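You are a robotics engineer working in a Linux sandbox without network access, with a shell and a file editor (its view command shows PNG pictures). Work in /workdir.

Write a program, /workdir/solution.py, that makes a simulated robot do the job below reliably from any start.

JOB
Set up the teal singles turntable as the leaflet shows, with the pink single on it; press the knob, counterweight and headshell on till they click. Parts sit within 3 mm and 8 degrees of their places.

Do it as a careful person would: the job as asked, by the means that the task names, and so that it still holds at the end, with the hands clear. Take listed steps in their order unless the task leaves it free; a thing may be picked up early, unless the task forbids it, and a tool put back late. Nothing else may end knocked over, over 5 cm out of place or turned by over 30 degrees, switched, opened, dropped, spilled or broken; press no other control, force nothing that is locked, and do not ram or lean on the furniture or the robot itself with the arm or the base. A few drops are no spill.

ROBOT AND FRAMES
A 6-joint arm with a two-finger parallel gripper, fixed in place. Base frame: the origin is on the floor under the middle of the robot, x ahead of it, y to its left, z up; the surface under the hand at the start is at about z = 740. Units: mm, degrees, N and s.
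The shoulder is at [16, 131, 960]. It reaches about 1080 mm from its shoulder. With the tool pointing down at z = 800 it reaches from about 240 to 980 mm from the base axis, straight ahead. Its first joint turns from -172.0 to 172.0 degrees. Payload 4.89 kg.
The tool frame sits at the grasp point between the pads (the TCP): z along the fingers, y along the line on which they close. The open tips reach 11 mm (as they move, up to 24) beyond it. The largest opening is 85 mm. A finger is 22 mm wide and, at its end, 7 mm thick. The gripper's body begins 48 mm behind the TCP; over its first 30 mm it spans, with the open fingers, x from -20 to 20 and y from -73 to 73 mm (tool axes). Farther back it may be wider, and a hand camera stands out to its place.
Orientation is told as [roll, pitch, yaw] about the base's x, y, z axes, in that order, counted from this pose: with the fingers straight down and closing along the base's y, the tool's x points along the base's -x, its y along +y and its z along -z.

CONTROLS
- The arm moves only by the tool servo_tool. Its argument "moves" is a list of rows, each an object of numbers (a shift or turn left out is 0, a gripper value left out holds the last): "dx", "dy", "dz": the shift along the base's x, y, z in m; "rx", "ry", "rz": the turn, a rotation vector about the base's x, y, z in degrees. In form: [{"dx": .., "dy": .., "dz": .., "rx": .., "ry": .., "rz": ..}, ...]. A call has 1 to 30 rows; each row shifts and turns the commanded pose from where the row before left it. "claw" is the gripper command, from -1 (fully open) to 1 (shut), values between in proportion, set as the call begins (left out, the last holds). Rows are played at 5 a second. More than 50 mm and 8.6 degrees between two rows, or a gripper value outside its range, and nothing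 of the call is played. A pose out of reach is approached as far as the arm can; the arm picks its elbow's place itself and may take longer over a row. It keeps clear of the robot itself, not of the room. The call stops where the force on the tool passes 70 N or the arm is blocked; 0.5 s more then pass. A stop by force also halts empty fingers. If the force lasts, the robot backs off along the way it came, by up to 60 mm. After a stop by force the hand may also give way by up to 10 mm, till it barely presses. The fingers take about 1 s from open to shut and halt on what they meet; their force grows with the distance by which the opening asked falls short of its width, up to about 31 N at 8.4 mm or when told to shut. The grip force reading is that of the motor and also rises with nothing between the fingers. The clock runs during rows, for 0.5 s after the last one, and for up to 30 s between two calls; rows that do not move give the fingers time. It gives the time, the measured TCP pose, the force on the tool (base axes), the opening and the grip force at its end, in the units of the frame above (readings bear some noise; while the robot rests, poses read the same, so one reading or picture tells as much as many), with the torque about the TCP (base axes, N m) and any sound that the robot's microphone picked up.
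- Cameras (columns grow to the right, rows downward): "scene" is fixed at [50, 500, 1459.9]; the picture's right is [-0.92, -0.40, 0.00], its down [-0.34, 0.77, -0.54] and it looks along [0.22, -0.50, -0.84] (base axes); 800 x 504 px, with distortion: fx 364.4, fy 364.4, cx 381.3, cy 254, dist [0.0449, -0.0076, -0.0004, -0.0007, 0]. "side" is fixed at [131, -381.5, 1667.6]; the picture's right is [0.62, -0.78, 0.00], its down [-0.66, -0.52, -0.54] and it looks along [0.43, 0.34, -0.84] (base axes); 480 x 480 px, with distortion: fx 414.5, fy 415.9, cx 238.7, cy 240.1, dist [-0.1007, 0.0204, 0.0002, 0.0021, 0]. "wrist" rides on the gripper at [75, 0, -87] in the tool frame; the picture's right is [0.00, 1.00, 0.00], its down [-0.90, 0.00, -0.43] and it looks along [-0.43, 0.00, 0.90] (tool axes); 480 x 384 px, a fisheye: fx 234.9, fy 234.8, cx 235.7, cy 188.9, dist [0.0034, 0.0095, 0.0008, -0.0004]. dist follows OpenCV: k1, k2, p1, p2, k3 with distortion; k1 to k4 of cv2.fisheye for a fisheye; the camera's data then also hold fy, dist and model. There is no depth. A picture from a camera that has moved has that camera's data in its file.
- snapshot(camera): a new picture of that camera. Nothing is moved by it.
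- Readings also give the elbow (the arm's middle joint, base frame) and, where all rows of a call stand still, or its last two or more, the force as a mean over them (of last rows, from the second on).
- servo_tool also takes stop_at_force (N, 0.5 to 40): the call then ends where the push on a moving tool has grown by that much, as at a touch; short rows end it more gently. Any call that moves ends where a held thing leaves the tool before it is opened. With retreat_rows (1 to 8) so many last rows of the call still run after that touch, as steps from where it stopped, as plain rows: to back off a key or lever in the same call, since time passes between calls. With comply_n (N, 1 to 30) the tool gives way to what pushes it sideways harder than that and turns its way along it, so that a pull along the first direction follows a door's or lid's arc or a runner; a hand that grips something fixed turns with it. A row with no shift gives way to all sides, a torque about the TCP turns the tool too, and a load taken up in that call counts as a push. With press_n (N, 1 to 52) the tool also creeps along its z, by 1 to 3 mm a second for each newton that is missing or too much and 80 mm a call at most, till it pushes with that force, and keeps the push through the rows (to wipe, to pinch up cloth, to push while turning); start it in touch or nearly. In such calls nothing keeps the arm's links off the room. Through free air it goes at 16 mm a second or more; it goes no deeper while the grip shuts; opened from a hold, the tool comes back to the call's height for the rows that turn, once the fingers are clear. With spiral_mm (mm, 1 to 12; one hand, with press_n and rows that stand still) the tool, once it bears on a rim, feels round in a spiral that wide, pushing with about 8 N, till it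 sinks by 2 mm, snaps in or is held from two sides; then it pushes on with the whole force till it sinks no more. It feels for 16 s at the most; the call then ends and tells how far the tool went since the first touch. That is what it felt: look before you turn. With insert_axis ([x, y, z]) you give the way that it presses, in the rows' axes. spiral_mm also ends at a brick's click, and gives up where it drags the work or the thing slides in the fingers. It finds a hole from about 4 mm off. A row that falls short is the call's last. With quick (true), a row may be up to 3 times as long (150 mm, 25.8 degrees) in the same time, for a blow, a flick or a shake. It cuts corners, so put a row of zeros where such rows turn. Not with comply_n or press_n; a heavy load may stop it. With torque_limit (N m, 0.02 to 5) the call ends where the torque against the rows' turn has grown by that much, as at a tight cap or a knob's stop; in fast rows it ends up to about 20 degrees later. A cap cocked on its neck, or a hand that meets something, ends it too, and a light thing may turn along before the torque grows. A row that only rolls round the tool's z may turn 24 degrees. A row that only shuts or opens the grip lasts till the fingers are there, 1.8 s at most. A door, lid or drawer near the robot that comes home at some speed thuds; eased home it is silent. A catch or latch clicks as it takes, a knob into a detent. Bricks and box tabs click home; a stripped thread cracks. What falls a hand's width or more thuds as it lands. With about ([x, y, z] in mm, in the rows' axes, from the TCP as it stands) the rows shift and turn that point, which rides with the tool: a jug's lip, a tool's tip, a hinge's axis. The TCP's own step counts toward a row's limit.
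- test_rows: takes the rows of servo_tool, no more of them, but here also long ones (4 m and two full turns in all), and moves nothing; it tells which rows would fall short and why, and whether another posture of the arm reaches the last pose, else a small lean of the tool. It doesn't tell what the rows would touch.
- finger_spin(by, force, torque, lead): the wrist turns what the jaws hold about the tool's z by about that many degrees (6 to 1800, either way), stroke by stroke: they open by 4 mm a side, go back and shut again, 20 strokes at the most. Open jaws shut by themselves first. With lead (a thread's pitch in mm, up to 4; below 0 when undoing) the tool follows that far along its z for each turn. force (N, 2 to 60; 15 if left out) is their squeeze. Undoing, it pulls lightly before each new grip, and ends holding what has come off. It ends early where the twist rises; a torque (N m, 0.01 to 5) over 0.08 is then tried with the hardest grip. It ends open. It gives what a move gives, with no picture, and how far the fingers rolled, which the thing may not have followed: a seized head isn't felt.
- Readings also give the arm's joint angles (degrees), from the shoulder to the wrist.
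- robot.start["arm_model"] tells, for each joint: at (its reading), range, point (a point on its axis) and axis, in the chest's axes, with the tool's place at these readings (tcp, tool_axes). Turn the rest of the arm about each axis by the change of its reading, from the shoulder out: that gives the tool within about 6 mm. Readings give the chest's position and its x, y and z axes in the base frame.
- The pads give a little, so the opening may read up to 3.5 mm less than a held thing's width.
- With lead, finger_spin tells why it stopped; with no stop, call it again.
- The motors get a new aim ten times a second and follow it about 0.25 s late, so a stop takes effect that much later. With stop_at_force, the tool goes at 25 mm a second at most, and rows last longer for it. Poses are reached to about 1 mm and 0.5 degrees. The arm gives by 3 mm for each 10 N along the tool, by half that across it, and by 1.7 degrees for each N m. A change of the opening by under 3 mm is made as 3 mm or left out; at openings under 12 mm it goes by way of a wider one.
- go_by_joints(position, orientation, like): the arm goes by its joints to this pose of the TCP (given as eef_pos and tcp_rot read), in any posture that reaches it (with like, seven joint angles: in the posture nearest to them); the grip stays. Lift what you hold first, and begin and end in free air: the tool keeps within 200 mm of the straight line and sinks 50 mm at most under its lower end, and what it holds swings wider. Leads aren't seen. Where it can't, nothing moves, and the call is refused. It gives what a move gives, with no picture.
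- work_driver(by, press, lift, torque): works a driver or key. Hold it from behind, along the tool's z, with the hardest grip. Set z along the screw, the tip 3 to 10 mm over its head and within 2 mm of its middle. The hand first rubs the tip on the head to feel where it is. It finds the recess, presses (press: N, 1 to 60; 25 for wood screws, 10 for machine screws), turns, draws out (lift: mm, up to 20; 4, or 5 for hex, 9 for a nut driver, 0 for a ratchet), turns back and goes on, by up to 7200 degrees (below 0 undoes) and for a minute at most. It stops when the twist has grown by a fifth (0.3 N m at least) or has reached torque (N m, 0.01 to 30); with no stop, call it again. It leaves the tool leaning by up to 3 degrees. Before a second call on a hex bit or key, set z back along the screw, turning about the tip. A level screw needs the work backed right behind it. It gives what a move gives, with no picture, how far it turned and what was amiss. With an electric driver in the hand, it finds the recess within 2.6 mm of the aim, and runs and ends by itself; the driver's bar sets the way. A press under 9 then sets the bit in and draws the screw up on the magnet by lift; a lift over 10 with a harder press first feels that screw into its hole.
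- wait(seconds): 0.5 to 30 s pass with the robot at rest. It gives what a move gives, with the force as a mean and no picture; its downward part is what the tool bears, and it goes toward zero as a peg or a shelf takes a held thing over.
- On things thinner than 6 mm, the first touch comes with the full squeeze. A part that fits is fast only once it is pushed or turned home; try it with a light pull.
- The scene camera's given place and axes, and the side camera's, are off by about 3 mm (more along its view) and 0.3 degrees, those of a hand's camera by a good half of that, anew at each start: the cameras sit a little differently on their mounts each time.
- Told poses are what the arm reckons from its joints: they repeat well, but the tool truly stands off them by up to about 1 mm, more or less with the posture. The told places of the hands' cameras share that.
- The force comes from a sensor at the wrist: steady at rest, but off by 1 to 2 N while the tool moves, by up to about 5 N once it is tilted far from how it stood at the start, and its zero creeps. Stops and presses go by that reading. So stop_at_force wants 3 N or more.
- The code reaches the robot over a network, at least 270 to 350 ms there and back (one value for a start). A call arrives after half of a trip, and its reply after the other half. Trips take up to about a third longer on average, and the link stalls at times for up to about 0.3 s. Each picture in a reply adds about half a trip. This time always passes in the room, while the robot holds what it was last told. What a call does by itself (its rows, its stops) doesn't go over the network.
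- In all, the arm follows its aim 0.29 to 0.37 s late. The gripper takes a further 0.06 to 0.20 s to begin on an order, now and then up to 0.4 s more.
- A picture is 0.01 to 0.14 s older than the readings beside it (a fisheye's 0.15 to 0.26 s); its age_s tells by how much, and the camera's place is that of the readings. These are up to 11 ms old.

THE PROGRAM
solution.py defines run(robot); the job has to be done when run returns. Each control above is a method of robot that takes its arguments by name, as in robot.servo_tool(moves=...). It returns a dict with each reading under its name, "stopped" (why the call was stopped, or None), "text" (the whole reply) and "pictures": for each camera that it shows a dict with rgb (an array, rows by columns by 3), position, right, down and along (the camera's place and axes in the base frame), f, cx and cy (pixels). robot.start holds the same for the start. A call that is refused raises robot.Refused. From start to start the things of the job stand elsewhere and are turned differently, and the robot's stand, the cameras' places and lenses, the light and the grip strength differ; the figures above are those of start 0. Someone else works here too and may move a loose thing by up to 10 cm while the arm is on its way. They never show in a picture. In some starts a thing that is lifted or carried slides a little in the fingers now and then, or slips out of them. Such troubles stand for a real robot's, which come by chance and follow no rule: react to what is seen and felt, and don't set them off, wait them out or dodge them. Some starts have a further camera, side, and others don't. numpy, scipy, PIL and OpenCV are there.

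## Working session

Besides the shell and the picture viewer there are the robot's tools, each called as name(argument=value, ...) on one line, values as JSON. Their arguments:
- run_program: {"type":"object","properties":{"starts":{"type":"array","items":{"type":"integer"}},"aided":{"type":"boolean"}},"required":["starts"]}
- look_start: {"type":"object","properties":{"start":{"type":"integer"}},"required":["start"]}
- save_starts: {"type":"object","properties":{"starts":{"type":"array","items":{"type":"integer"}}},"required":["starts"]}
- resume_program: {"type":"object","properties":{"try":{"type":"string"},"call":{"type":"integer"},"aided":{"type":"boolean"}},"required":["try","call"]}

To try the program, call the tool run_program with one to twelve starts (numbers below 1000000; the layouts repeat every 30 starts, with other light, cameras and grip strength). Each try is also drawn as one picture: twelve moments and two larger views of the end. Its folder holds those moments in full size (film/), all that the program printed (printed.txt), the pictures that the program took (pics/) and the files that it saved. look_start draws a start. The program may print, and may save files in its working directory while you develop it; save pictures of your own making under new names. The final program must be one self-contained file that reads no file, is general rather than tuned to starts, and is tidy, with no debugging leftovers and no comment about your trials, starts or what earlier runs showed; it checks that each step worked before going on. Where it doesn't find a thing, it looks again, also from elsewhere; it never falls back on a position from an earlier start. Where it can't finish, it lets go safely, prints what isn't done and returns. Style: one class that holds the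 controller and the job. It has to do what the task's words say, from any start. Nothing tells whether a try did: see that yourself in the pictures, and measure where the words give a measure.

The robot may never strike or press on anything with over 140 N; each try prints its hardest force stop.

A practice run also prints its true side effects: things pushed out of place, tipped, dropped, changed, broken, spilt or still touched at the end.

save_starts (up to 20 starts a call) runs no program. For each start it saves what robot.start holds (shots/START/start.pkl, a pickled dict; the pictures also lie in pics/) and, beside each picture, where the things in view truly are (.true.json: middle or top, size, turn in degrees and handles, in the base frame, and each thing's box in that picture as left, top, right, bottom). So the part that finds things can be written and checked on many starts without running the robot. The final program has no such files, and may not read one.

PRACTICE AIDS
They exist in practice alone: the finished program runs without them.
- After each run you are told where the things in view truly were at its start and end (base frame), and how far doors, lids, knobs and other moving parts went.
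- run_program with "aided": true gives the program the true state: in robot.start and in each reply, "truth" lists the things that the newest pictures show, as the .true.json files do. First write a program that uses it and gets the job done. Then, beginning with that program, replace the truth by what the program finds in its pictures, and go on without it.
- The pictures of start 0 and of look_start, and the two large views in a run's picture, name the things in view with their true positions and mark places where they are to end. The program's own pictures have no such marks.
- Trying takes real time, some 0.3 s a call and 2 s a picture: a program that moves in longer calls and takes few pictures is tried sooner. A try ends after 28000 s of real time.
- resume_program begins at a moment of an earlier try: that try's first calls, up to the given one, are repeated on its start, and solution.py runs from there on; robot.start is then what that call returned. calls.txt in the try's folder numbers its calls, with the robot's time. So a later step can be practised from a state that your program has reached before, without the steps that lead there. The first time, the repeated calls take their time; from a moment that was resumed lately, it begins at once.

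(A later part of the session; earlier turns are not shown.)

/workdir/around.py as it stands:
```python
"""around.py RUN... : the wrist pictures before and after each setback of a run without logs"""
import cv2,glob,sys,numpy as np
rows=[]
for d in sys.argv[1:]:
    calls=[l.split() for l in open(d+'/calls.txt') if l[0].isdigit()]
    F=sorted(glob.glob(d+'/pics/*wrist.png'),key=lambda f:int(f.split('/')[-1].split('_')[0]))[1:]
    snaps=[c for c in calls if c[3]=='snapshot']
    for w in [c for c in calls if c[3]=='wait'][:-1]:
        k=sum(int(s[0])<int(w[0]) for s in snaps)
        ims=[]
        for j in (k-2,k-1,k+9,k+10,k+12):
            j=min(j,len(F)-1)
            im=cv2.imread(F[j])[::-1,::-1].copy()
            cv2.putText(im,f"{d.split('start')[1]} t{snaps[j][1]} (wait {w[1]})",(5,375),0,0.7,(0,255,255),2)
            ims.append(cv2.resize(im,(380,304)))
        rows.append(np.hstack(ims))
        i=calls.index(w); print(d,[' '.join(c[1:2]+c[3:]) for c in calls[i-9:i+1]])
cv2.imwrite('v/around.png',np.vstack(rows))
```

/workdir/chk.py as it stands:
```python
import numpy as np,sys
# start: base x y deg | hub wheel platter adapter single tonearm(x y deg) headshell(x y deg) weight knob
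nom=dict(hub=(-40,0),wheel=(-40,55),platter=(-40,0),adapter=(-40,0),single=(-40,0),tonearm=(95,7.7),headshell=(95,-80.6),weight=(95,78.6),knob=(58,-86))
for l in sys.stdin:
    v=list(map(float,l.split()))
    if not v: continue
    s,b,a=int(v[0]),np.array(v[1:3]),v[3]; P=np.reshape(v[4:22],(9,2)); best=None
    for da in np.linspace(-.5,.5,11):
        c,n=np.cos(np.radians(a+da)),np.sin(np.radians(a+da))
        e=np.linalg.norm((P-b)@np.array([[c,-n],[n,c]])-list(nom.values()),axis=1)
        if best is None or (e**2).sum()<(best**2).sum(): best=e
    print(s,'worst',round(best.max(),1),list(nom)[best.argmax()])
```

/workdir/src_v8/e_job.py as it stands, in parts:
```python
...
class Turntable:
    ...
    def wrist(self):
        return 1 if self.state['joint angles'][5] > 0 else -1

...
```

run_program(starts=[450,452,453,455,456,458,459,462,464,466,470,471])

```text
start 450: the program ran to its end; ended at 801 s after 328 calls; force stops 0; side effects: none; picture: runs/044_start450/film.png
truly, at the start (base frame, mm): singles turntable middle [718.0, 38.0, 794.0], turned -5.0 degrees; spindle hub middle [625.0, 405.0, 782.0], turned -90.0 degrees; drive wheel middle [618.0, 463.0, 755.0], turned -141.0 degrees; small platter middle [770.0, 335.0, 758.0], turned -82.0 degrees; centre adapter middle [572.0, 212.0, 756.0], turned -32.0 degrees; pink vinyl single middle [772.0, -250.0, 796.0], turned -90.0 degrees; short tonearm middle [609.0, -393.0, 752.0], turned 99.0 degrees; red headshell middle [580.0, -254.0, 758.0], turned -10.0 degrees; tonearm counterweight middle [582.0, -155.0, 763.0], turned 0.0 degrees; cream speed knob middle [511.0, -304.0, 748.0], turned -46.0 degrees; beige felt board middle [710.0, 50.0, 770.0], turned -90.0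 degrees
truly, at the end (base frame, mm): singles turntable middle [718.0, 38.0, 794.0], turned -5.0 degrees; spindle hub middle [679.0, 42.0, 796.0], turned -117.0 degrees; small platter middle [679.0, 42.0, 802.0], turned -5.0 degrees; centre adapter middle [678.0, 41.0, 816.0], turned -21.0 degrees; pink vinyl single middle [678.0, 41.0, 811.0], turned -60.0 degrees; short tonearm middle [813.0, 38.0, 822.0], turned -5.0 degrees; red headshell middle [806.0, -50.0, 829.0], turned -5.0 degrees; tonearm counterweight middle [819.0, 109.0, 833.0], turned -5.0 degrees; cream speed knob middle [769.0, -52.0, 798.0], turned -18.0 degrees; beige felt board middle [710.0, 50.0, 770.0], turned -90.0 degrees; turntable leaflet middle [1006.0, 26.0, 873.0], turned -93.0 degrees

start 452: the program ran to its end; ended at 762 s after 325 calls; force stops 0; side effects: none; picture: runs/044_start452/film.png
truly, at the start (base frame, mm): singles turntable middle [840.0, 50.0, 794.0], turned -90.0 degrees; spindle hub middle [775.0, 405.0, 782.0], turned -90.0 degrees; drive wheel middle [719.0, 322.0, 755.0], turned -175.0 degrees; small platter middle [920.0, 335.0, 758.0], turned -82.0 degrees; centre adapter middle [747.0, 246.0, 756.0], turned -112.0 degrees; pink vinyl single middle [922.0, -250.0, 796.0], turned -90.0 degrees; short tonearm middle [730.0, -393.0, 759.0], turned 15.0 degrees; red headshell middle [730.0, -254.0, 758.0], turned -10.0 degrees; tonearm counterweight middle [732.0, -155.0, 763.0], turned 0.0 degrees; cream speed knob middle [677.0, -185.0, 748.0], turned 140.0 degrees
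truly, at the end (base frame, mm): singles turntable middle [840.0, 50.0, 794.0], turned -90.0 degrees; spindle hub middle [840.0, 90.0, 796.0], turned -115.0 degrees; drive wheel middle [895.0, 90.0, 795.0], turned 154.0 degrees; small platter middle [840.0, 90.0, 802.0], turned -90.0 degrees; centre adapter middle [839.0, 90.0, 816.0], turned -126.0 degrees; pink vinyl single middle [839.0, 90.0, 811.0], turned -100.0 degrees; short tonearm middle [848.0, -45.0, 822.0], turned -90.0 degrees; red headshell middle [759.0, -45.0, 829.0], turned -90.0 degrees; tonearm counterweight middle [919.0, -45.0, 833.0], turned 90.0 degrees; cream speed knob middle [754.0, -8.0, 798.0], turned 140.0 degrees; beige felt board middle [860.0, 50.0, 770.0], turned -90.0 degrees; turntable leaflet middle [1161.0, 50.0, 873.0], turned -89.0 degrees

start 453: the program ran to its end; ended at 899 s after 366 calls; force stops 0; side effects: none; picture: runs/044_start453/film.png
truly, at the start (base frame, mm): singles turntable middle [738.0, -84.0, 794.0], turned 91.0 degrees; spindle hub middle [675.0, 305.0, 782.0], turned -90.0 degrees; drive wheel middle [570.0, 214.0, 745.0], turned -174.0 degrees; small platter middle [820.0, 235.0, 758.0], turned -82.0 degrees; centre adapter middle [646.0, 180.0, 756.0], turned -179.0 degrees; pink vinyl single middle [822.0, -350.0, 796.0], turned -90.0 degrees; short tonearm middle [692.0, -337.0, 770.0], turned 0.0 degrees; red headshell middle [630.0, -354.0, 758.0], turned -10.0 degrees; tonearm counterweight middle [632.0, -255.0, 763.0], turned 0.0 degrees; cream speed knob middle [566.0, -322.0, 748.0], turned 94.0 degrees
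truly, at the end (base frame, mm): singles turntable middle [738.0, -84.0, 794.0], turned 91.0 degrees; spindle hub middle [739.0, -124.0, 796.0], turned -127.0 degrees; drive wheel middle [683.0, -125.0, 795.0], turned 178.0 degrees; small platter middle [739.0, -124.0, 802.0], turned -89.0 degrees; centre adapter middle [738.0, -124.0, 816.0], turned 136.0 degrees; pink vinyl single middle [738.0, -124.0, 811.0], turned -80.0 degrees; short tonearm middle [729.0, 11.0, 822.0], turned 90.0 degrees; red headshell middle [818.0, 12.0, 829.0], turned 90.0 degrees; tonearm counterweight middle [658.0, 10.0, 833.0], turned -89.0 degrees; cream speed knob middle [823.0, -25.0, 798.0], turned 111.0 degrees; beige felt board middle [760.0, -50.0, 770.0], turned -90.0 degrees; turntable leaflet middle [1053.0, -48.0, 873.0], turned -88.0 degrees

start 455: the program ran to its end; ended at 809 s after 329 calls; force stops 0; side effects: none; picture: runs/044_start455/film.png
truly, at the start (base frame, mm): singles turntable middle [742.0, 24.0, 794.0], turned -98.0 degrees; spindle hub middle [622.0, 495.0, 763.0], turned 4.0 degrees; drive wheel middle [544.0, 414.0, 755.0], turned -34.0 degrees; small platter middle [770.0, 335.0, 758.0], turned -82.0 degrees; centre adapter middle [529.0, 66.0, 753.0], turned -43.0 degrees; pink vinyl single middle [772.0, -250.0, 796.0], turned -90.0 degrees; short tonearm middle [652.0, -300.0, 762.0], turned 156.0 degrees; red headshell middle [580.0, -254.0, 758.0], turned -10.0 degrees; tonearm counterweight middle [582.0, -155.0, 763.0], turned 0.0 degrees; cream speed knob middle [515.0, -184.0, 748.0], turned -121.0 degrees; beige felt board middle [710.0, 50.0, 770.0], turned -90.0 degrees
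truly, at the end (base frame, mm): singles turntable middle [742.0, 24.0, 794.0], turned -98.0 degrees; spindle hub middle [748.0, 63.0, 796.0], turned -60.0 degrees; drive wheel middle [802.0, 56.0, 795.0], turned -63.0 degrees; small platter middle [748.0, 63.0, 802.0], turned -98.0 degrees; centre adapter middle [748.0, 63.0, 816.0], turned -33.0 degrees; pink vinyl single middle [747.0, 64.0, 811.0], turned -101.0 degrees; short tonearm middle [737.0, -71.0, 822.0], turned -98.0 degrees; red headshell middle [649.0, -59.0, 829.0], turned -98.0 degrees; tonearm counterweight middle [807.0, -81.0, 833.0], turned 82.0 degrees; cream speed knob middle [649.0, -22.0, 798.0], turned -114.0 degrees; beige felt board middle [710.0, 50.0, 770.0], turned -90.0 degrees; turntable leaflet middle [1012.0, -50.0, 873.0], turned -89.0 degrees

start 456: the program ran to its end; ended at 846 s after 360 calls; force stops 0; side effects: none; picture: runs/044_start456/film.png
truly, at the start (base frame, mm): singles turntable middle [740.0, 52.0, 794.0], turned -90.0 degrees; spindle hub middle [684.0, 452.0, 771.0], turned -78.0 degrees; drive wheel middle [613.0, 431.0, 755.0], turned 47.0 degrees; small platter middle [819.0, 337.0, 758.0], turned -82.0 degrees; centre adapter middle [617.0, 244.0, 756.0], turned 36.0 degrees; pink vinyl single middle [822.0, -248.0, 796.0], turned -90.0 degrees; short tonearm middle [676.0, -201.0, 771.0], turned 5.0 degrees; red headshell middle [630.0, -252.0, 758.0], turned -10.0 degrees; tonearm counterweight middle [632.0, -153.0, 763.0], turned 0.0 degrees; cream speed knob middle [659.0, -360.0, 758.0], turned -55.0 degrees
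truly, at the end (base frame, mm): singles turntable middle [740.0, 52.0, 794.0], turned -90.0 degrees; spindle hub middle [740.0, 92.0, 796.0], turned -159.0 degrees; drive wheel middle [794.0, 92.0, 795.0], turned 13.0 degrees; small platter middle [740.0, 92.0, 802.0], turned -90.0 degrees; centre adapter middle [739.0, 92.0, 816.0], turned 15.0 degrees; pink vinyl single middle [739.0, 92.0, 811.0], turned -69.0 degrees; short tonearm middle [748.0, -43.0, 822.0], turned -89.0 degrees; red headshell middle [659.0, -44.0, 829.0], turned -89.0 degrees; tonearm counterweight middle [819.0, -43.0, 833.0], turned 91.0 degrees; cream speed knob middle [654.0, -6.0, 798.0], turned -27.0 degrees; beige felt board middle [760.0, 52.0, 770.0], turned -90.0 degrees; turntable leaflet middle [1053.0, -15.0, 873.0], turned -91.0 degrees

start 458: the program ran to its end; ended at 835 s after 332 calls; force stops 0; side effects: none; picture: runs/044_start458/film.png
truly, at the start (base frame, mm): singles turntable middle [713.0, 132.0, 794.0], turned 89.0 degrees; spindle hub middle [624.0, 524.0, 768.0], turned -133.0 degrees; drive wheel middle [571.0, 422.0, 755.0], turned 48.0 degrees; small platter middle [770.0, 382.0, 758.0], turned -82.0 degrees; centre adapter middle [550.0, 160.0, 756.0], turned -171.0 degrees; pink vinyl single middle [770.0, -203.0, 796.0], turned -90.0 degrees; short tonearm middle [644.0, -352.0, 749.0], turned 1.0 degrees; red headshell middle [577.0, -206.0, 758.0], turned -10.0 degrees; tonearm counterweight middle [580.0, -107.0, 763.0], turned 0.0 degrees; cream speed knob middle [624.0, -141.0, 758.0], turned -48.0 degrees; beige felt board middle [709.0, 97.0, 770.0], turned -90.0 degrees
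truly, at the end (base frame, mm): singles turntable middle [713.0, 132.0, 794.0], turned 89.0 degrees; spindle hub middle [712.0, 92.0, 796.0], turned -163.0 degrees; drive wheel middle [658.0, 93.0, 795.0], turned 26.0 degrees; small platter middle [713.0, 92.0, 802.0], turned -91.0 degrees; centre adapter middle [712.0, 92.0, 816.0], turned 144.0 degrees; pink vinyl single middle [712.0, 91.0, 811.0], turned -81.0 degrees; short tonearm middle [707.0, 228.0, 822.0], turned 89.0 degrees; red headshell middle [795.0, 227.0, 829.0], turned 89.0 degrees; tonearm counterweight middle [635.0, 228.0, 833.0], turned 89.0 degrees; cream speed knob middle [800.0, 189.0, 798.0], turned -34.0 degrees; beige felt board middle [709.0, 97.0, 770.0], turned -90.0 degrees; turntable leaflet middle [999.0, 35.0, 873.0], turned -89.0 degrees

start 459: the program ran to its end; ended at 773 s after 323 calls; force stops 0; side effects: none; picture: runs/044_start459/film.png
truly, at the start (base frame, mm): singles turntable middle [740.0, -50.0, 794.0], turned -90.0 degrees; spindle hub middle [675.0, 305.0, 782.0], turned -90.0 degrees; drive wheel middle [641.0, 358.0, 755.0], turned -179.0 degrees; small platter middle [820.0, 235.0, 758.0], turned -82.0 degrees; centre adapter middle [583.0, 160.0, 754.0], turned 126.0 degrees; pink vinyl single middle [822.0, -350.0, 796.0], turned -90.0 degrees; short tonearm middle [692.0, -337.0, 770.0], turned 0.0 degrees; red headshell middle [630.0, -354.0, 758.0], turned -10.0 degrees; tonearm counterweight middle [632.0, -255.0, 763.0], turned 0.0 degrees; cream speed knob middle [709.0, -493.0, 748.0], turned 43.0 degrees; beige felt board middle [760.0, -50.0, 770.0], turned -90.0 degrees
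truly, at the end (base frame, mm): singles turntable middle [740.0, -50.0, 794.0], turned -90.0 degrees; spindle hub middle [740.0, -10.0, 796.0], turned -113.0 degrees; drive wheel middle [795.0, -9.0, 795.0], turned -172.0 degrees; small platter middle [741.0, -10.0, 802.0], turned -90.0 degrees; centre adapter middle [740.0, -10.0, 816.0], turned 130.0 degrees; pink vinyl single middle [740.0, -10.0, 811.0], turned -90.0 degrees; short tonearm middle [748.0, -145.0, 822.0], turned -90.0 degrees; red headshell middle [659.0, -144.0, 829.0], turned -90.0 degrees; tonearm counterweight middle [819.0, -145.0, 833.0], turned 90.0 degrees; cream speed knob middle [654.0, -108.0, 798.0], turned 103.0 degrees; beige felt board middle [760.0, -50.0, 770.0], turned -90.0 degrees; turntable leaflet middle [1045.0, -73.0, 873.0], turned -89.0 degrees

start 462: the program ran to its end; ended at 770 s after 328 calls; force stops 0; side effects: none; picture: runs/044_start462/film.png
truly, at the start (base frame, mm): singles turntable middle [640.0, 50.0, 794.0], turned -90.0 degrees; spindle hub middle [589.0, 457.0, 778.0], turned -5.0 degrees; drive wheel middle [486.0, 364.0, 753.0], turned 67.0 degrees; small platter middle [720.0, 335.0, 758.0], turned -82.0 degrees; centre adapter middle [586.0, 341.0, 756.0], turned 126.0 degrees; pink vinyl single middle [722.0, -250.0, 796.0], turned -90.0 degrees; short tonearm middle [594.0, -167.0, 762.0], turned -177.0 degrees; red headshell middle [530.0, -254.0, 758.0], turned -10.0 degrees; tonearm counterweight middle [532.0, -155.0, 763.0], turned 0.0 degrees; cream speed knob middle [565.0, -333.0, 758.0], turned 59.0 degrees
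truly, at the end (base frame, mm): singles turntable middle [640.0, 50.0, 794.0], turned -90.0 degrees; spindle hub middle [640.0, 90.0, 796.0], turned -36.0 degrees; drive wheel middle [695.0, 90.0, 795.0], turned 57.0 degrees; small platter middle [640.0, 90.0, 802.0], turned -90.0 degrees; centre adapter middle [640.0, 90.0, 816.0], turned 96.0 degrees; pink vinyl single middle [640.0, 90.0, 811.0], turned -90.0 degrees; short tonearm middle [648.0, -45.0, 822.0], turned -90.0 degrees; red headshell middle [559.0, -45.0, 829.0], turned -90.0 degrees; tonearm counterweight middle [719.0, -45.0, 833.0], turned 90.0 degrees; cream speed knob middle [554.0, -8.0, 798.0], turned 89.0 degrees; beige felt board middle [660.0, 50.0, 770.0], turned -90.0 degrees; turntable leaflet middle [966.0, 40.0, 873.0], turned -90.0 degrees

start 464: the program ran to its end; ended at 1093 s after 433 calls; force stops 0; side effects: none; picture: runs/044_start464/film.png
truly, at the start (base frame, mm): singles turntable middle [840.0, 0.0, 794.0], turned -90.0 degrees; spindle hub middle [788.0, 403.0, 778.0], turned 135.0 degrees; drive wheel middle [681.0, 278.0, 751.0], turned -120.0 degrees; small platter middle [920.0, 285.0, 758.0], turned -82.0 degrees; centre adapter middle [691.0, 123.0, 756.0], turned -24.0 degrees; pink vinyl single middle [922.0, -300.0, 796.0], turned -90.0 degrees; short tonearm middle [796.0, -465.0, 757.0], turned 0.0 degrees; red headshell middle [730.0, -304.0, 758.0], turned -10.0 degrees; tonearm counterweight middle [732.0, -205.0, 763.0], turned 0.0 degrees; cream speed knob middle [675.0, -242.0, 748.0], turned -127.0 degrees
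truly, at the end (base frame, mm): singles turntable middle [840.0, 0.0, 794.0], turned -90.0 degrees; spindle hub middle [840.0, 40.0, 796.0], turned 105.0 degrees; drive wheel middle [895.0, 40.0, 795.0], turned -130.0 degrees; small platter middle [841.0, 40.0, 802.0], turned -90.0 degrees; centre adapter middle [840.0, 40.0, 816.0], turned -53.0 degrees; pink vinyl single middle [839.0, 40.0, 811.0], turned -80.0 degrees; short tonearm middle [848.0, -95.0, 822.0], turned -90.0 degrees; red headshell middle [760.0, -95.0, 829.0], turned -90.0 degrees; tonearm counterweight middle [919.0, -95.0, 833.0], turned 90.0 degrees; cream speed knob middle [754.0, -58.0, 798.0], turned -127.0 degrees; beige felt board middle [860.0, 0.0, 770.0], turned -90.0 degrees; turntable leaflet middle [1149.0, -15.0, 873.0], turned -89.0 degrees

start 466: the program ran to its end; ended at 871 s after 352 calls; force stops 0; side effects: none; picture: runs/044_start466/film.png
truly, at the start (base frame, mm): singles turntable middle [698.0, -79.0, 794.0], turned 90.0 degrees; spindle hub middle [625.0, 305.0, 782.0], turned -90.0 degrees; drive wheel middle [543.0, 340.0, 755.0], turned -64.0 degrees; small platter middle [770.0, 235.0, 758.0], turned -82.0 degrees; centre adapter middle [543.0, -45.0, 756.0], turned 65.0 degrees; pink vinyl single middle [772.0, -350.0, 796.0], turned -90.0 degrees; short tonearm middle [513.0, -332.0, 749.0], turned -85.0 degrees; red headshell middle [580.0, -354.0, 758.0], turned -10.0 degrees; tonearm counterweight middle [582.0, -255.0, 763.0], turned 0.0 degrees; cream speed knob middle [552.0, -484.0, 748.0], turned -83.0 degrees; beige felt board middle [710.0, -50.0, 770.0], turned -90.0 degrees
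truly, at the end (base frame, mm): singles turntable middle [698.0, -79.0, 794.0], turned 90.0 degrees; spindle hub middle [698.0, -118.0, 796.0], turned -122.0 degrees; drive wheel middle [642.0, -118.0, 795.0], turned -125.0 degrees; small platter middle [698.0, -118.0, 802.0], turned -90.0 degrees; centre adapter middle [697.0, -118.0, 816.0], turned 66.0 degrees; pink vinyl single middle [697.0, -118.0, 811.0], turned -80.0 degrees; short tonearm middle [690.0, 16.0, 822.0], turned 89.0 degrees; red headshell middle [779.0, 16.0, 829.0], turned 89.0 degrees; tonearm counterweight middle [619.0, 17.0, 833.0], turned -90.0 degrees; cream speed knob middle [784.0, -21.0, 798.0], turned 7.0 degrees; beige felt board middle [710.0, -50.0, 770.0], turned -90.0 degrees; turntable leaflet middle [1010.0, 11.0, 873.0], turned -90.0 degrees

start 470: the program ran to its end; ended at 775 s after 321 calls; force stops 0; side effects: none; picture: runs/044_start470/film.png
truly, at the start (base frame, mm): singles turntable middle [790.0, -100.0, 794.0], turned -90.0 degrees; spindle hub middle [725.0, 255.0, 782.0], turned -90.0 degrees; drive wheel middle [613.0, 186.0, 745.0], turned 140.0 degrees; small platter middle [870.0, 185.0, 758.0], turned -82.0 degrees; centre adapter middle [733.0, 74.0, 756.0], turned 101.0 degrees; pink vinyl single middle [872.0, -400.0, 796.0], turned -90.0 degrees; short tonearm middle [776.0, -527.0, 759.0], turned 21.0 degrees; red headshell middle [680.0, -404.0, 758.0], turned -10.0 degrees; tonearm counterweight middle [682.0, -305.0, 763.0], turned 0.0 degrees; cream speed knob middle [700.0, -552.0, 748.0], turned 39.0 degrees; beige felt board middle [810.0, -100.0, 770.0], turned -90.0 degrees
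truly, at the end (base frame, mm): singles turntable middle [790.0, -100.0, 794.0], turned -90.0 degrees; spindle hub middle [790.0, -60.0, 796.0], turned -112.0 degrees; drive wheel middle [845.0, -60.0, 795.0], turned 128.0 degrees; small platter middle [790.0, -60.0, 802.0], turned -90.0 degrees; centre adapter middle [789.0, -60.0, 816.0], turned 26.0 degrees; pink vinyl single middle [789.0, -60.0, 811.0], turned -90.0 degrees; short tonearm middle [798.0, -195.0, 822.0], turned -90.0 degrees; red headshell middle [709.0, -195.0, 829.0], turned -90.0 degrees; tonearm counterweight middle [869.0, -195.0, 833.0], turned 90.0 degrees; cream speed knob middle [704.0, -158.0, 798.0], turned 85.0 degrees; beige felt board middle [810.0, -100.0, 770.0], turned -90.0 degrees; turntable leaflet middle [1106.0, -178.0, 873.0], turned -92.0 degrees

start 471: the program ran to its end; ended at 1225 s after 485 calls; force stops 0; side effects: none; picture: runs/044_start471/film.png
truly, at the start (base frame, mm): singles turntable middle [740.0, 100.0, 794.0], turned -90.0 degrees; spindle hub middle [676.0, 543.0, 761.0], turned 125.0 degrees; drive wheel middle [585.0, 388.0, 753.0], turned -111.0 degrees; small platter middle [820.0, 385.0, 758.0], turned -82.0 degrees; centre adapter middle [586.0, 304.0, 755.0], turned 117.0 degrees; pink vinyl single middle [822.0, -200.0, 796.0], turned -90.0 degrees; short tonearm middle [594.0, -134.0, 762.0], turned 0.0 degrees; red headshell middle [630.0, -204.0, 758.0], turned -10.0 degrees; tonearm counterweight middle [632.0, -105.0, 763.0], turned 0.0 degrees; cream speed knob middle [580.0, -229.0, 753.0], turned 61.0 degrees; beige felt board middle [760.0, 100.0, 770.0], turned -90.0 degrees
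truly, at the end (base frame, mm): singles turntable middle [740.0, 100.0, 794.0], turned -90.0 degrees; spindle hub middle [740.0, 141.0, 796.0], turned 76.0 degrees; drive wheel middle [795.0, 140.0, 795.0], turned -110.0 degrees; small platter middle [740.0, 141.0, 802.0], turned -90.0 degrees; centre adapter middle [740.0, 140.0, 816.0], turned 135.0 degrees; pink vinyl single middle [740.0, 141.0, 811.0], turned -70.0 degrees; short tonearm middle [747.0, 5.0, 822.0], turned -90.0 degrees; red headshell middle [659.0, 4.0, 829.0], turned -90.0 degrees; tonearm counterweight middle [819.0, 5.0, 833.0], turned -90.0 degrees; cream speed knob middle [654.0, 42.0, 798.0], turned 41.0 degrees; beige felt board middle [760.0, 100.0, 770.0], turned -90.0 degrees; turntable leaflet middle [1049.0, 77.0, 873.0], turned -90.0 degrees
```

```bash
cd /workdir; for r in runs/044_*; do echo "$r waits $(grep -c ' wait' $r/calls.txt) printed: $(cat $r/printed.txt | head -3)"; done
python chk.py <<'E'
452 840 50 -90 840 90 895 90 840 90 839 90 839 90 848 -45 759 -45 919 -45 754 -8
453 738 -84 91 739 -124 683 -125 739 -124 738 -124 738 -124 729 11 818 12 658 10 823 -25
455 742 24 -98 748 63 802 56 748 63 748 63 747 64 737 -71 649 -59 807 -81 649 -22
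456 740 52 -90 740 92 794 92 740 92 739 92 739 92 748 -43 659 -44 819 -43 654 -6
458 713 132 89 712 92 658 93 713 92 712 92 712 91 707 228 795 227 635 228 800 189
459 740 -50 -90 740 -10 795 -9 741 -10 740 -10 740 -10 748 -145 659 -144 819 -145 654 -108
462 640 50 -90 640 90 695 90 640 90 640 90 640 90 648 -45 559 -45 719 -45 554 -8
464 840 0 -90 840 40 895 40 841 40 840 40 839 40 848 -95 760 -95 919 -95 754 -58
466 698 -79 90 698 -118 642 -118 698 -118 697 -118 697 -118 690 16 779 16 619 17 784 -21
470 790 -100 -90 790 -60 845 -60 790 -60 789 -60 789 -60 798 -195 709 -195 869 -195 704 -158
471 740 100 -90 740 141 795 140 740 141 740 140 740 141 747 5 659 4 819 5 654 42
E
python around.py $(for r in runs/044_*; do [ $(grep -c ' wait' $r/calls.txt) -gt 1 ] && echo $r; done)
python - <<'E'
import cv2,glob,numpy as np
d='/workdir/runs/044_start450'
F=sorted(glob.glob(d+'/pics/*wrist.png'),key=lambda f:int(f.split('/')[-1].split('_')[0]))
ims=[]
for j in (15,16,17,23,24,25,30,31,32,33,38,39):
    im=cv2.imread(F[j])[::-1,::-1].copy(); cv2.putText(im,str(j),(5,375),0,0.8,(0,255,255),2); ims.append(cv2.resize(im,(400,320)))
cv2.imwrite('/workdir/v/s.png',np.vstack([np.hstack(ims[i:i+4]) for i in (0,4,8)]))
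E
```

```text
runs/044_start450 waits 1 printed: 
runs/044_start452 waits 1 printed: 
runs/044_start453 waits 2 printed: 
runs/044_start455 waits 1 printed: 
runs/044_start456 waits 2 printed: 
runs/044_start458 waits 1 printed: 
runs/044_start459 waits 1 printed: 
runs/044_start462 waits 1 printed: 
runs/044_start464 waits 4 printed: 
runs/044_start466 waits 1 printed: 
runs/044_start470 waits 1 printed: 
runs/044_start471 waits 2 printed: 
452 worst 0.9 adapter
453 worst 0.6 wheel
455 worst 0.8 hub
456 worst 1.0 headshell
458 worst 1.1 single
459 worst 1.1 headshell
462 worst 0.4 headshell
464 worst 1.1 platter
466 worst 1.3 adapter
470 worst 0.9 adapter
471 worst 1.1 headshell
runs/044_start453 ['166.2 servo_tool', '166.6 snapshot', '168.4 servo_tool', '171.2 servo_tool', '172.6 servo_tool', '174.0 servo_tool', '175.3 servo_tool', '177.2 servo_tool', '178.7 servo_tool', '181.1 wait']
runs/044_start456 ['237.4 snapshot', '239.1 servo_tool', '241.8 servo_tool', '243.2 servo_tool', '244.5 servo_tool', '245.9 servo_tool', '248.3 servo_tool', '249.8 servo_tool', '252.2 servo_tool', '254.5 wait']
runs/044_start464 ['252.1 servo_tool', '252.6 snapshot', '254.3 servo_tool', '257.4 servo_tool', '258.8 servo_tool', '260.3 servo_tool', '261.8 servo_tool', '264.5 servo_tool', '266.5 servo_tool', '268.9 wait']
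runs/044_start464 ['338.0 snapshot', '339.9 servo_tool', '343.0 servo_tool', '344.5 servo_tool', '346.0 servo_tool', '347.6 servo_tool', '350.1 servo_tool', '351.7 servo_tool', '354.3 servo_tool', '356.7 wait']
runs/044_start464 ['424.6 snapshot', '436.5 servo_tool', '438.2 servo_tool', '438.6 snapshot', '440.3 servo_tool', '443.4 servo_tool', '445.9 servo_tool', '447.6 servo_tool', '450.3 servo_tool', '452.7 wait']
runs/044_start471 ['337.5 servo_tool', '338.9 servo_tool', '340.3 servo_tool', '341.6 servo_tool', '343.2 servo_tool', '344.6 servo_tool', '346.3 servo_tool', '347.9 servo_tool', '349.9 servo_tool', '352.2 wait']
```

View /workdir/v/s.png

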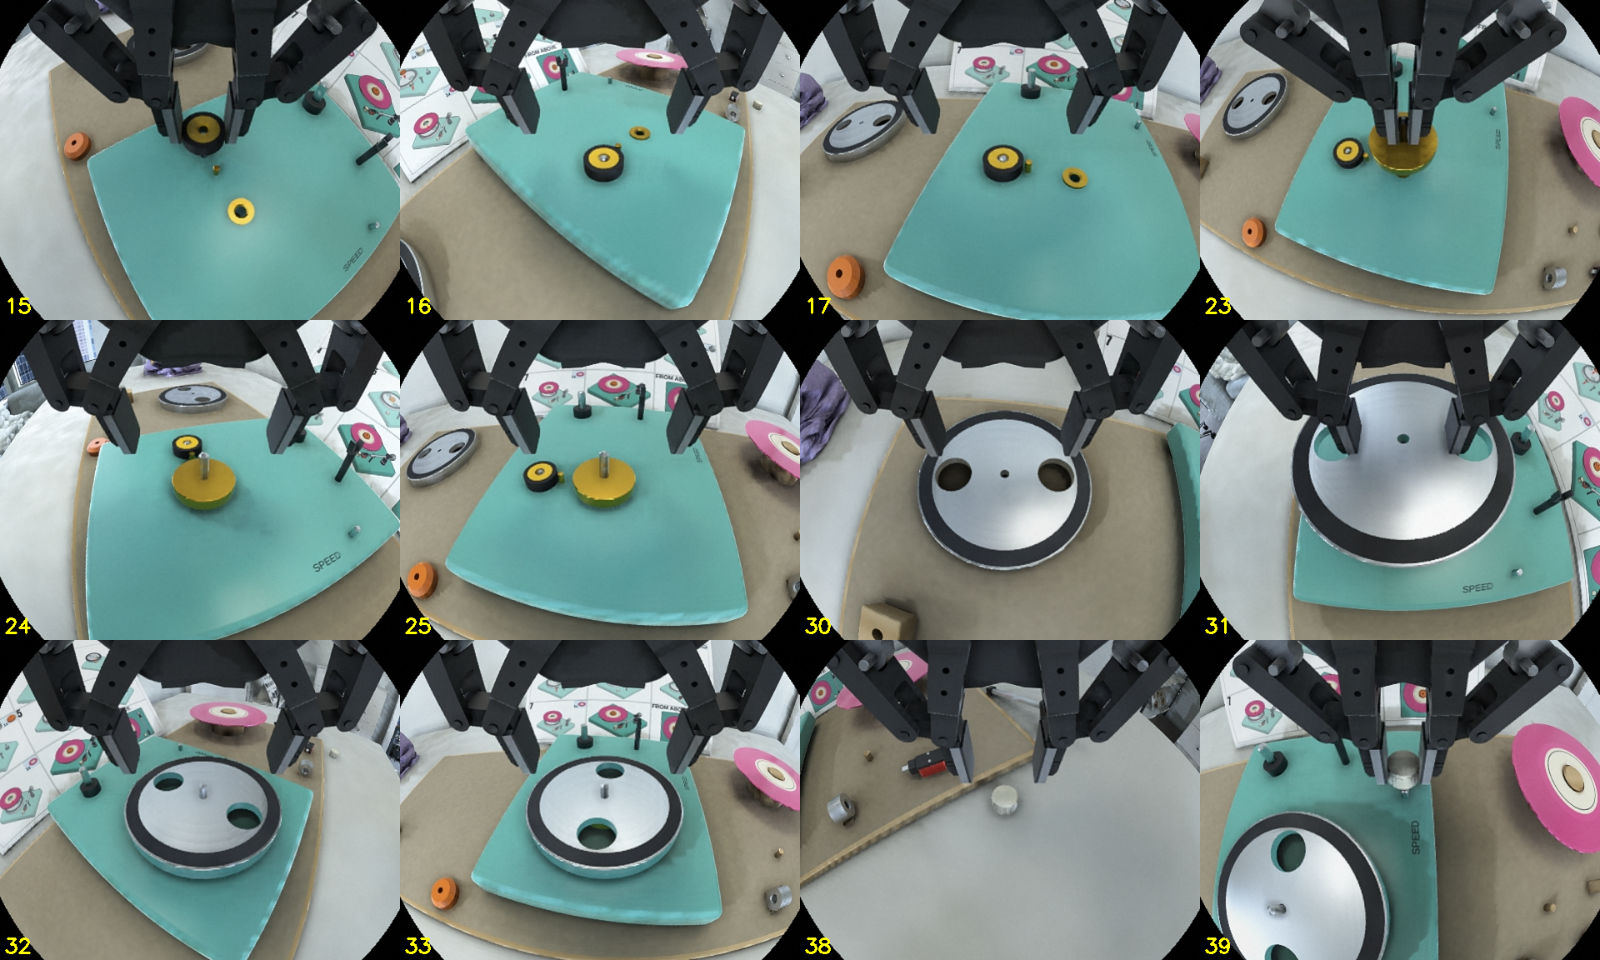

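View /workdir/v/around.png

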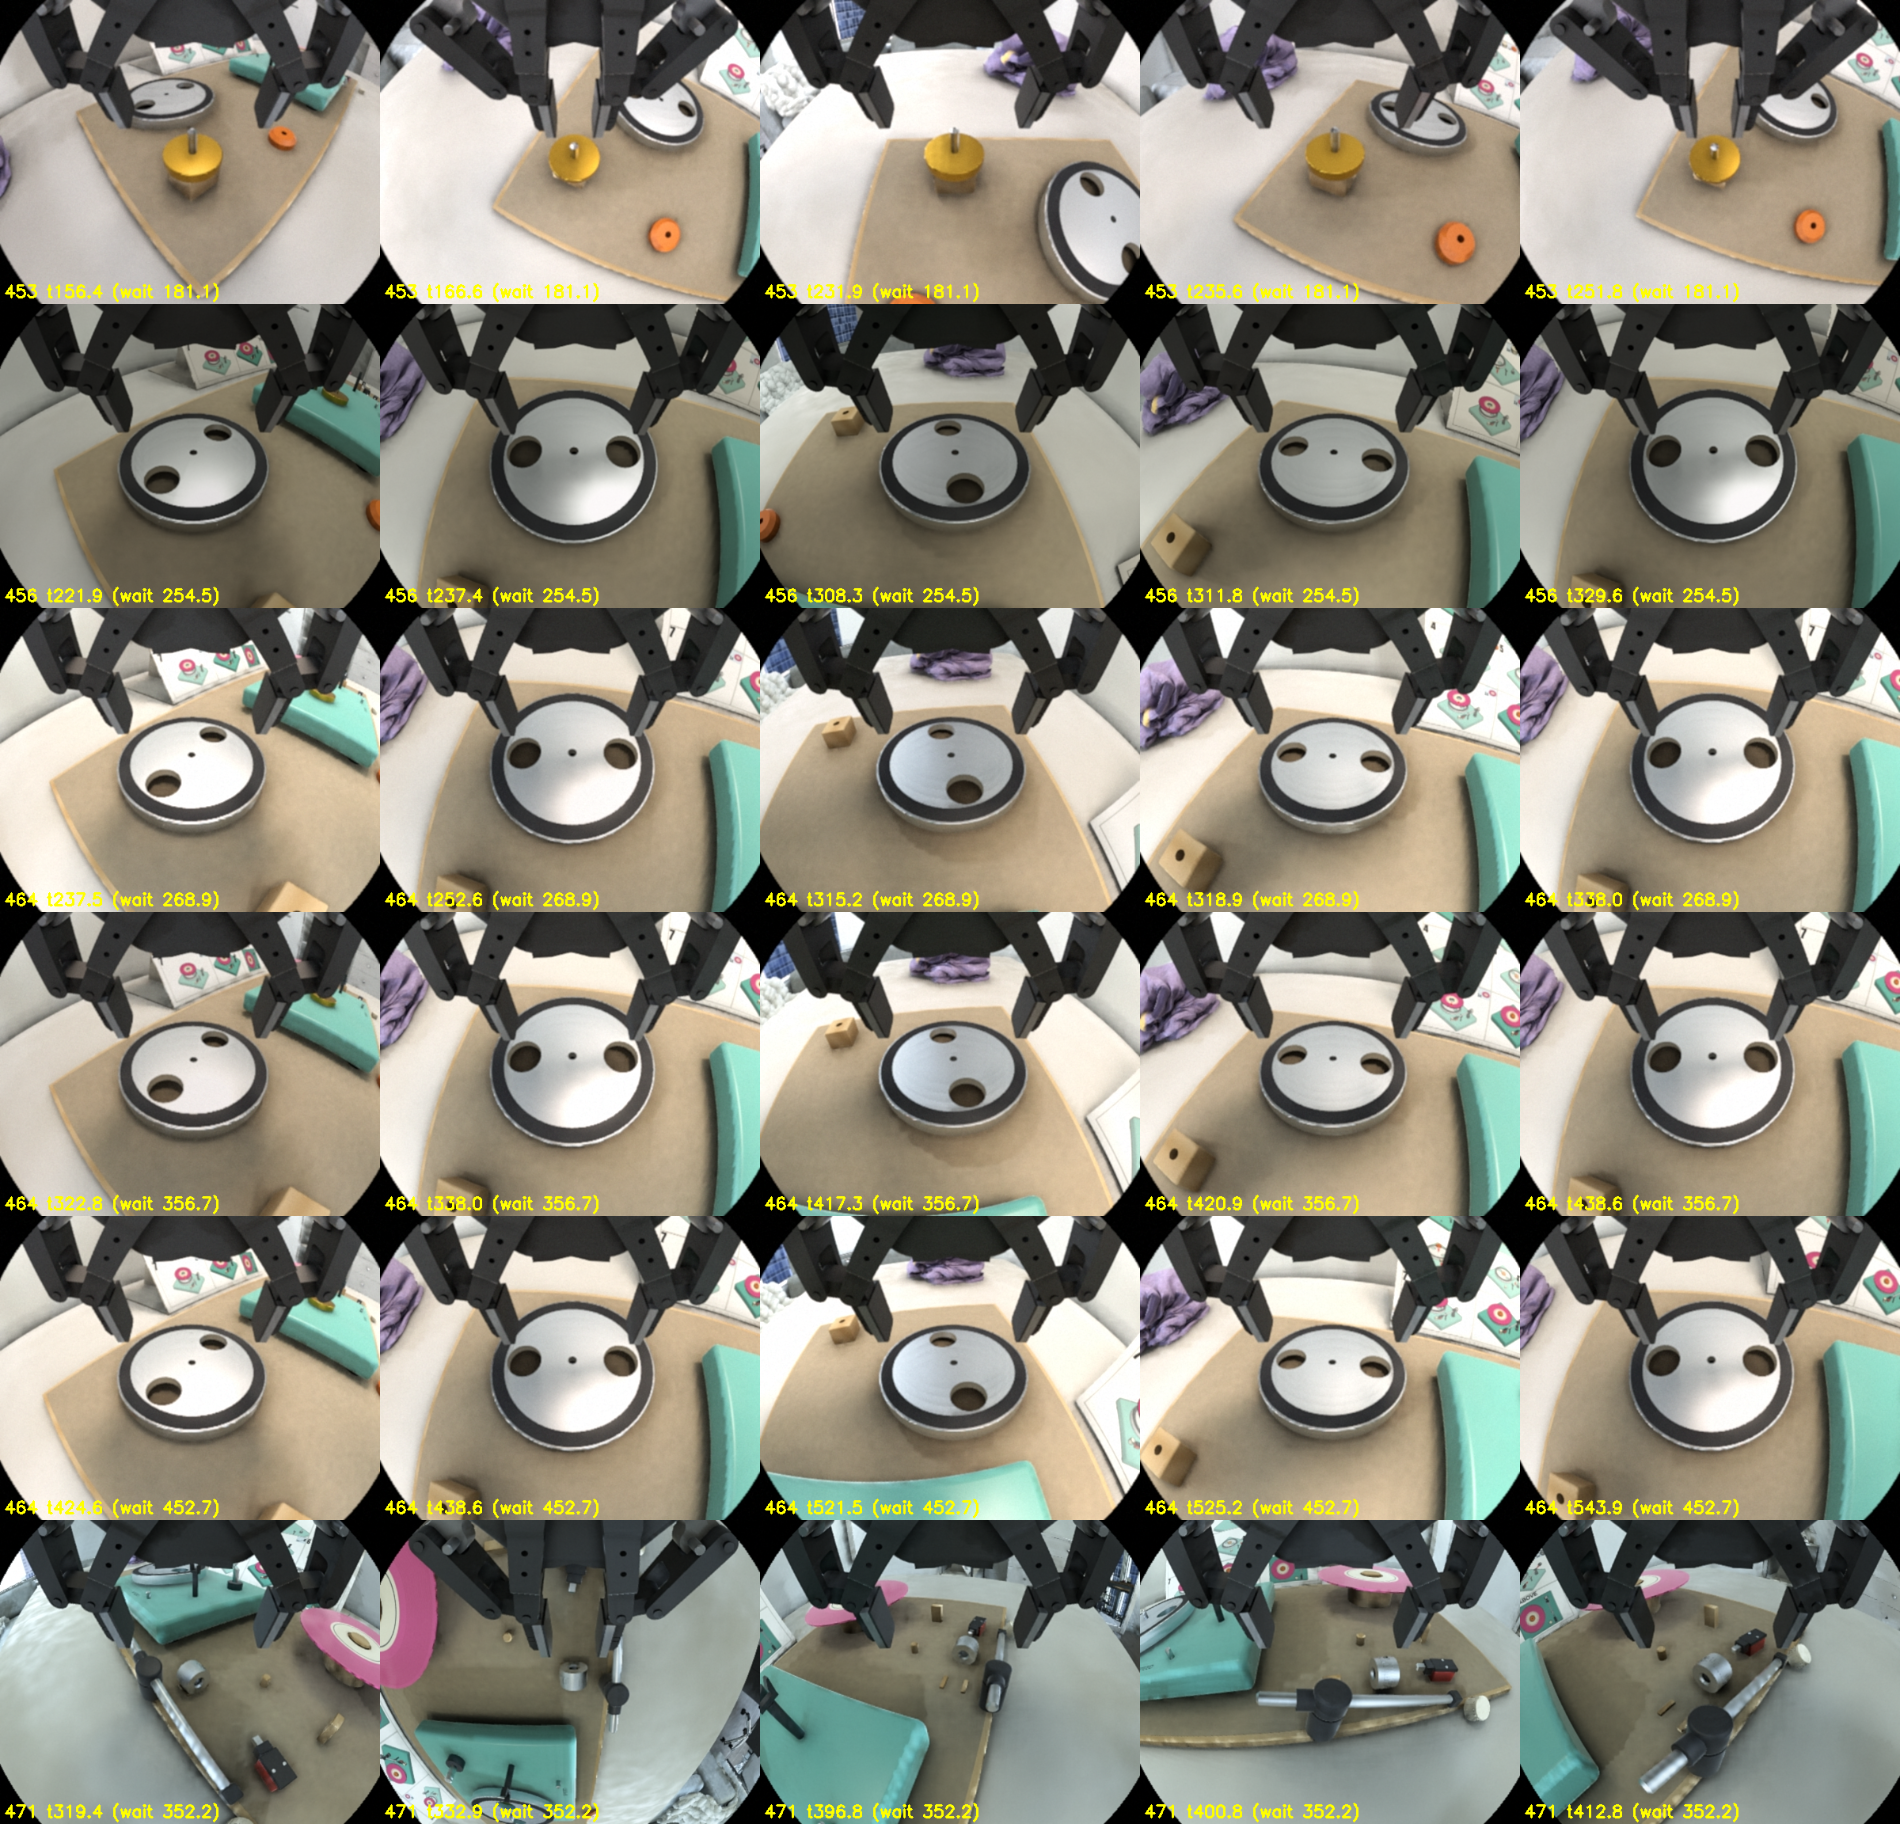

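```bash
cd /workdir && awk '$2>250 && $2<270 || $2>436 && $2<455' runs/044_start464/calls.txt; echo; awk '$2>236 && $2<256' runs/044_start456/calls.txt; echo; awk '$2>325 && $2<356' runs/044_start471/calls.txt; grep -n "platter" src/d_plan.py | head -20; grep -h "gap .* for 5[0-9]" runs/042_*/log.txt runs/03[34]_*/log.txt | head -40
```

```text
94 250.7 s servo_tool
95 252.1 s servo_tool
96 252.6 s snapshot
97 254.3 s servo_tool
98 257.4 s servo_tool
99 258.8 s servo_tool
100 260.3 s servo_tool
101 261.8 s servo_tool
102 264.5 s servo_tool
103 266.5 s servo_tool
104 268.9 s wait
169 436.5 s servo_tool
170 438.2 s servo_tool
171 438.6 s snapshot
172 440.3 s servo_tool
173 443.4 s servo_tool
174 445.9 s servo_tool
175 447.6 s servo_tool
176 450.3 s servo_tool
177 452.7 s wait
178 454.8 s servo_tool

91 237.1 s servo_tool
92 237.4 s snapshot
93 239.1 s servo_tool
94 241.8 s servo_tool
95 243.2 s servo_tool
96 244.5 s servo_tool
97 245.9 s servo_tool
98 248.3 s servo_tool
99 249.8 s servo_tool
100 252.2 s servo_tool
101 254.5 s wait

126 330.6 s servo_tool
127 332.5 s servo_tool
128 332.9 s snapshot
129 334.6 s servo_tool
130 337.5 s servo_tool
131 338.9 s servo_tool
132 340.3 s servo_tool
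133 341.6 s servo_tool
134 343.2 s servo_tool
135 344.6 s servo_tool
136 346.3 s servo_tool
137 347.9 s servo_tool
138 349.9 s servo_tool
139 352.2 s wait
140 354.2 s servo_tool
141 355.4 s servo_tool
13:    'platter': seat('base', shift(*SPINDLE, 3.6), -Z, 30),
22:RESTS = {'hub': [turn(X, 48)], 'wheel': [np.eye(4)], 'platter': [np.eye(4)], 'single': [np.eye(4)], 'weight': [ALONG_Y],
31:    turns = SPINS if MODELS[name].symmetric else SPINS[::12] if name == 'platter' else SPINS[:1]
101:    if name == 'platter':
259   gap 54.9 for 55 force [0.1, 0.1, -0.3]
357   gap 54.8 for 55 force [-1.7, -0.5, 0.9]
277   gap 54.8 for 55 force [0.7, 0.4, 0.2]
264   gap 54.8 for 55 force [-0.8, 0.4, 0.1]
254   gap 54.9 for 55 force [-1.8, -0.9, 0.6]
260   gap 54.9 for 55 force [-2.3, 0.3, 4.6]
256   gap 54.7 for 55 force [0.4, 0.3, 0.1]
232   gap 54.7 for 55 force [0.3, 0.3, -0.5]
234   gap 54.9 for 55 force [-0.9, 0.1, 0.1]
236   gap 54.7 for 55 force [-0.9, 0.6, 2.3]
237   gap 54.8 for 55 force [-0.1, -0.2, 0.5]
260   gap 54.9 for 55 force [0.2, -1.2, -0.1]
301   gap 54.8 for 55 force [0.0, 0.4, 0.6]
330   gap 54.8 for 55 force [-2.7, -0.5, 4.2]
248   gap 54.7 for 55 force [1.1, -0.1, 0.7]
242   gap 54.9 for 55 force [-0.2, 0.3, 0.1]
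259   gap 54.9 for 55 force [-0.5, -1.3, 0.3]
254   gap 55.1 for 55 force [0.7, -0.4, -0.3]
239   gap 54.7 for 55 force [0.5, 0.2, 0.9]
228   gap 54.7 for 55 force [-0.4, 0.0, 0.3]
241   gap 54.7 for 55 force [-1.4, -1.0, 2.7]
244   gap 54.7 for 55 force [0.2, -0.7, 2.6]
242   gap 54.8 for 55 force [0.5, 0.7, 0.6]
231   gap 54.8 for 55 force [-0.5, 0.4, 2.6]
319   gap 54.8 for 55 force [0.4, -0.2, 0.6]
404   gap 54.8 for 55 force [0.1, -0.9, 2.4]
273   gap 54.7 for 55 force [-1.3, -0.3, 0.5]
316   gap 54.9 for 55 force [-0.3, 0.5, 1.1]
330   gap 54.8 for 55 force [-2.0, -1.2, -0.5]
236   gap 54.9 for 55 force [0.4, 0.4, 0.3]
243   gap 54.9 for 55 force [0.2, 0.6, 0.6]
```

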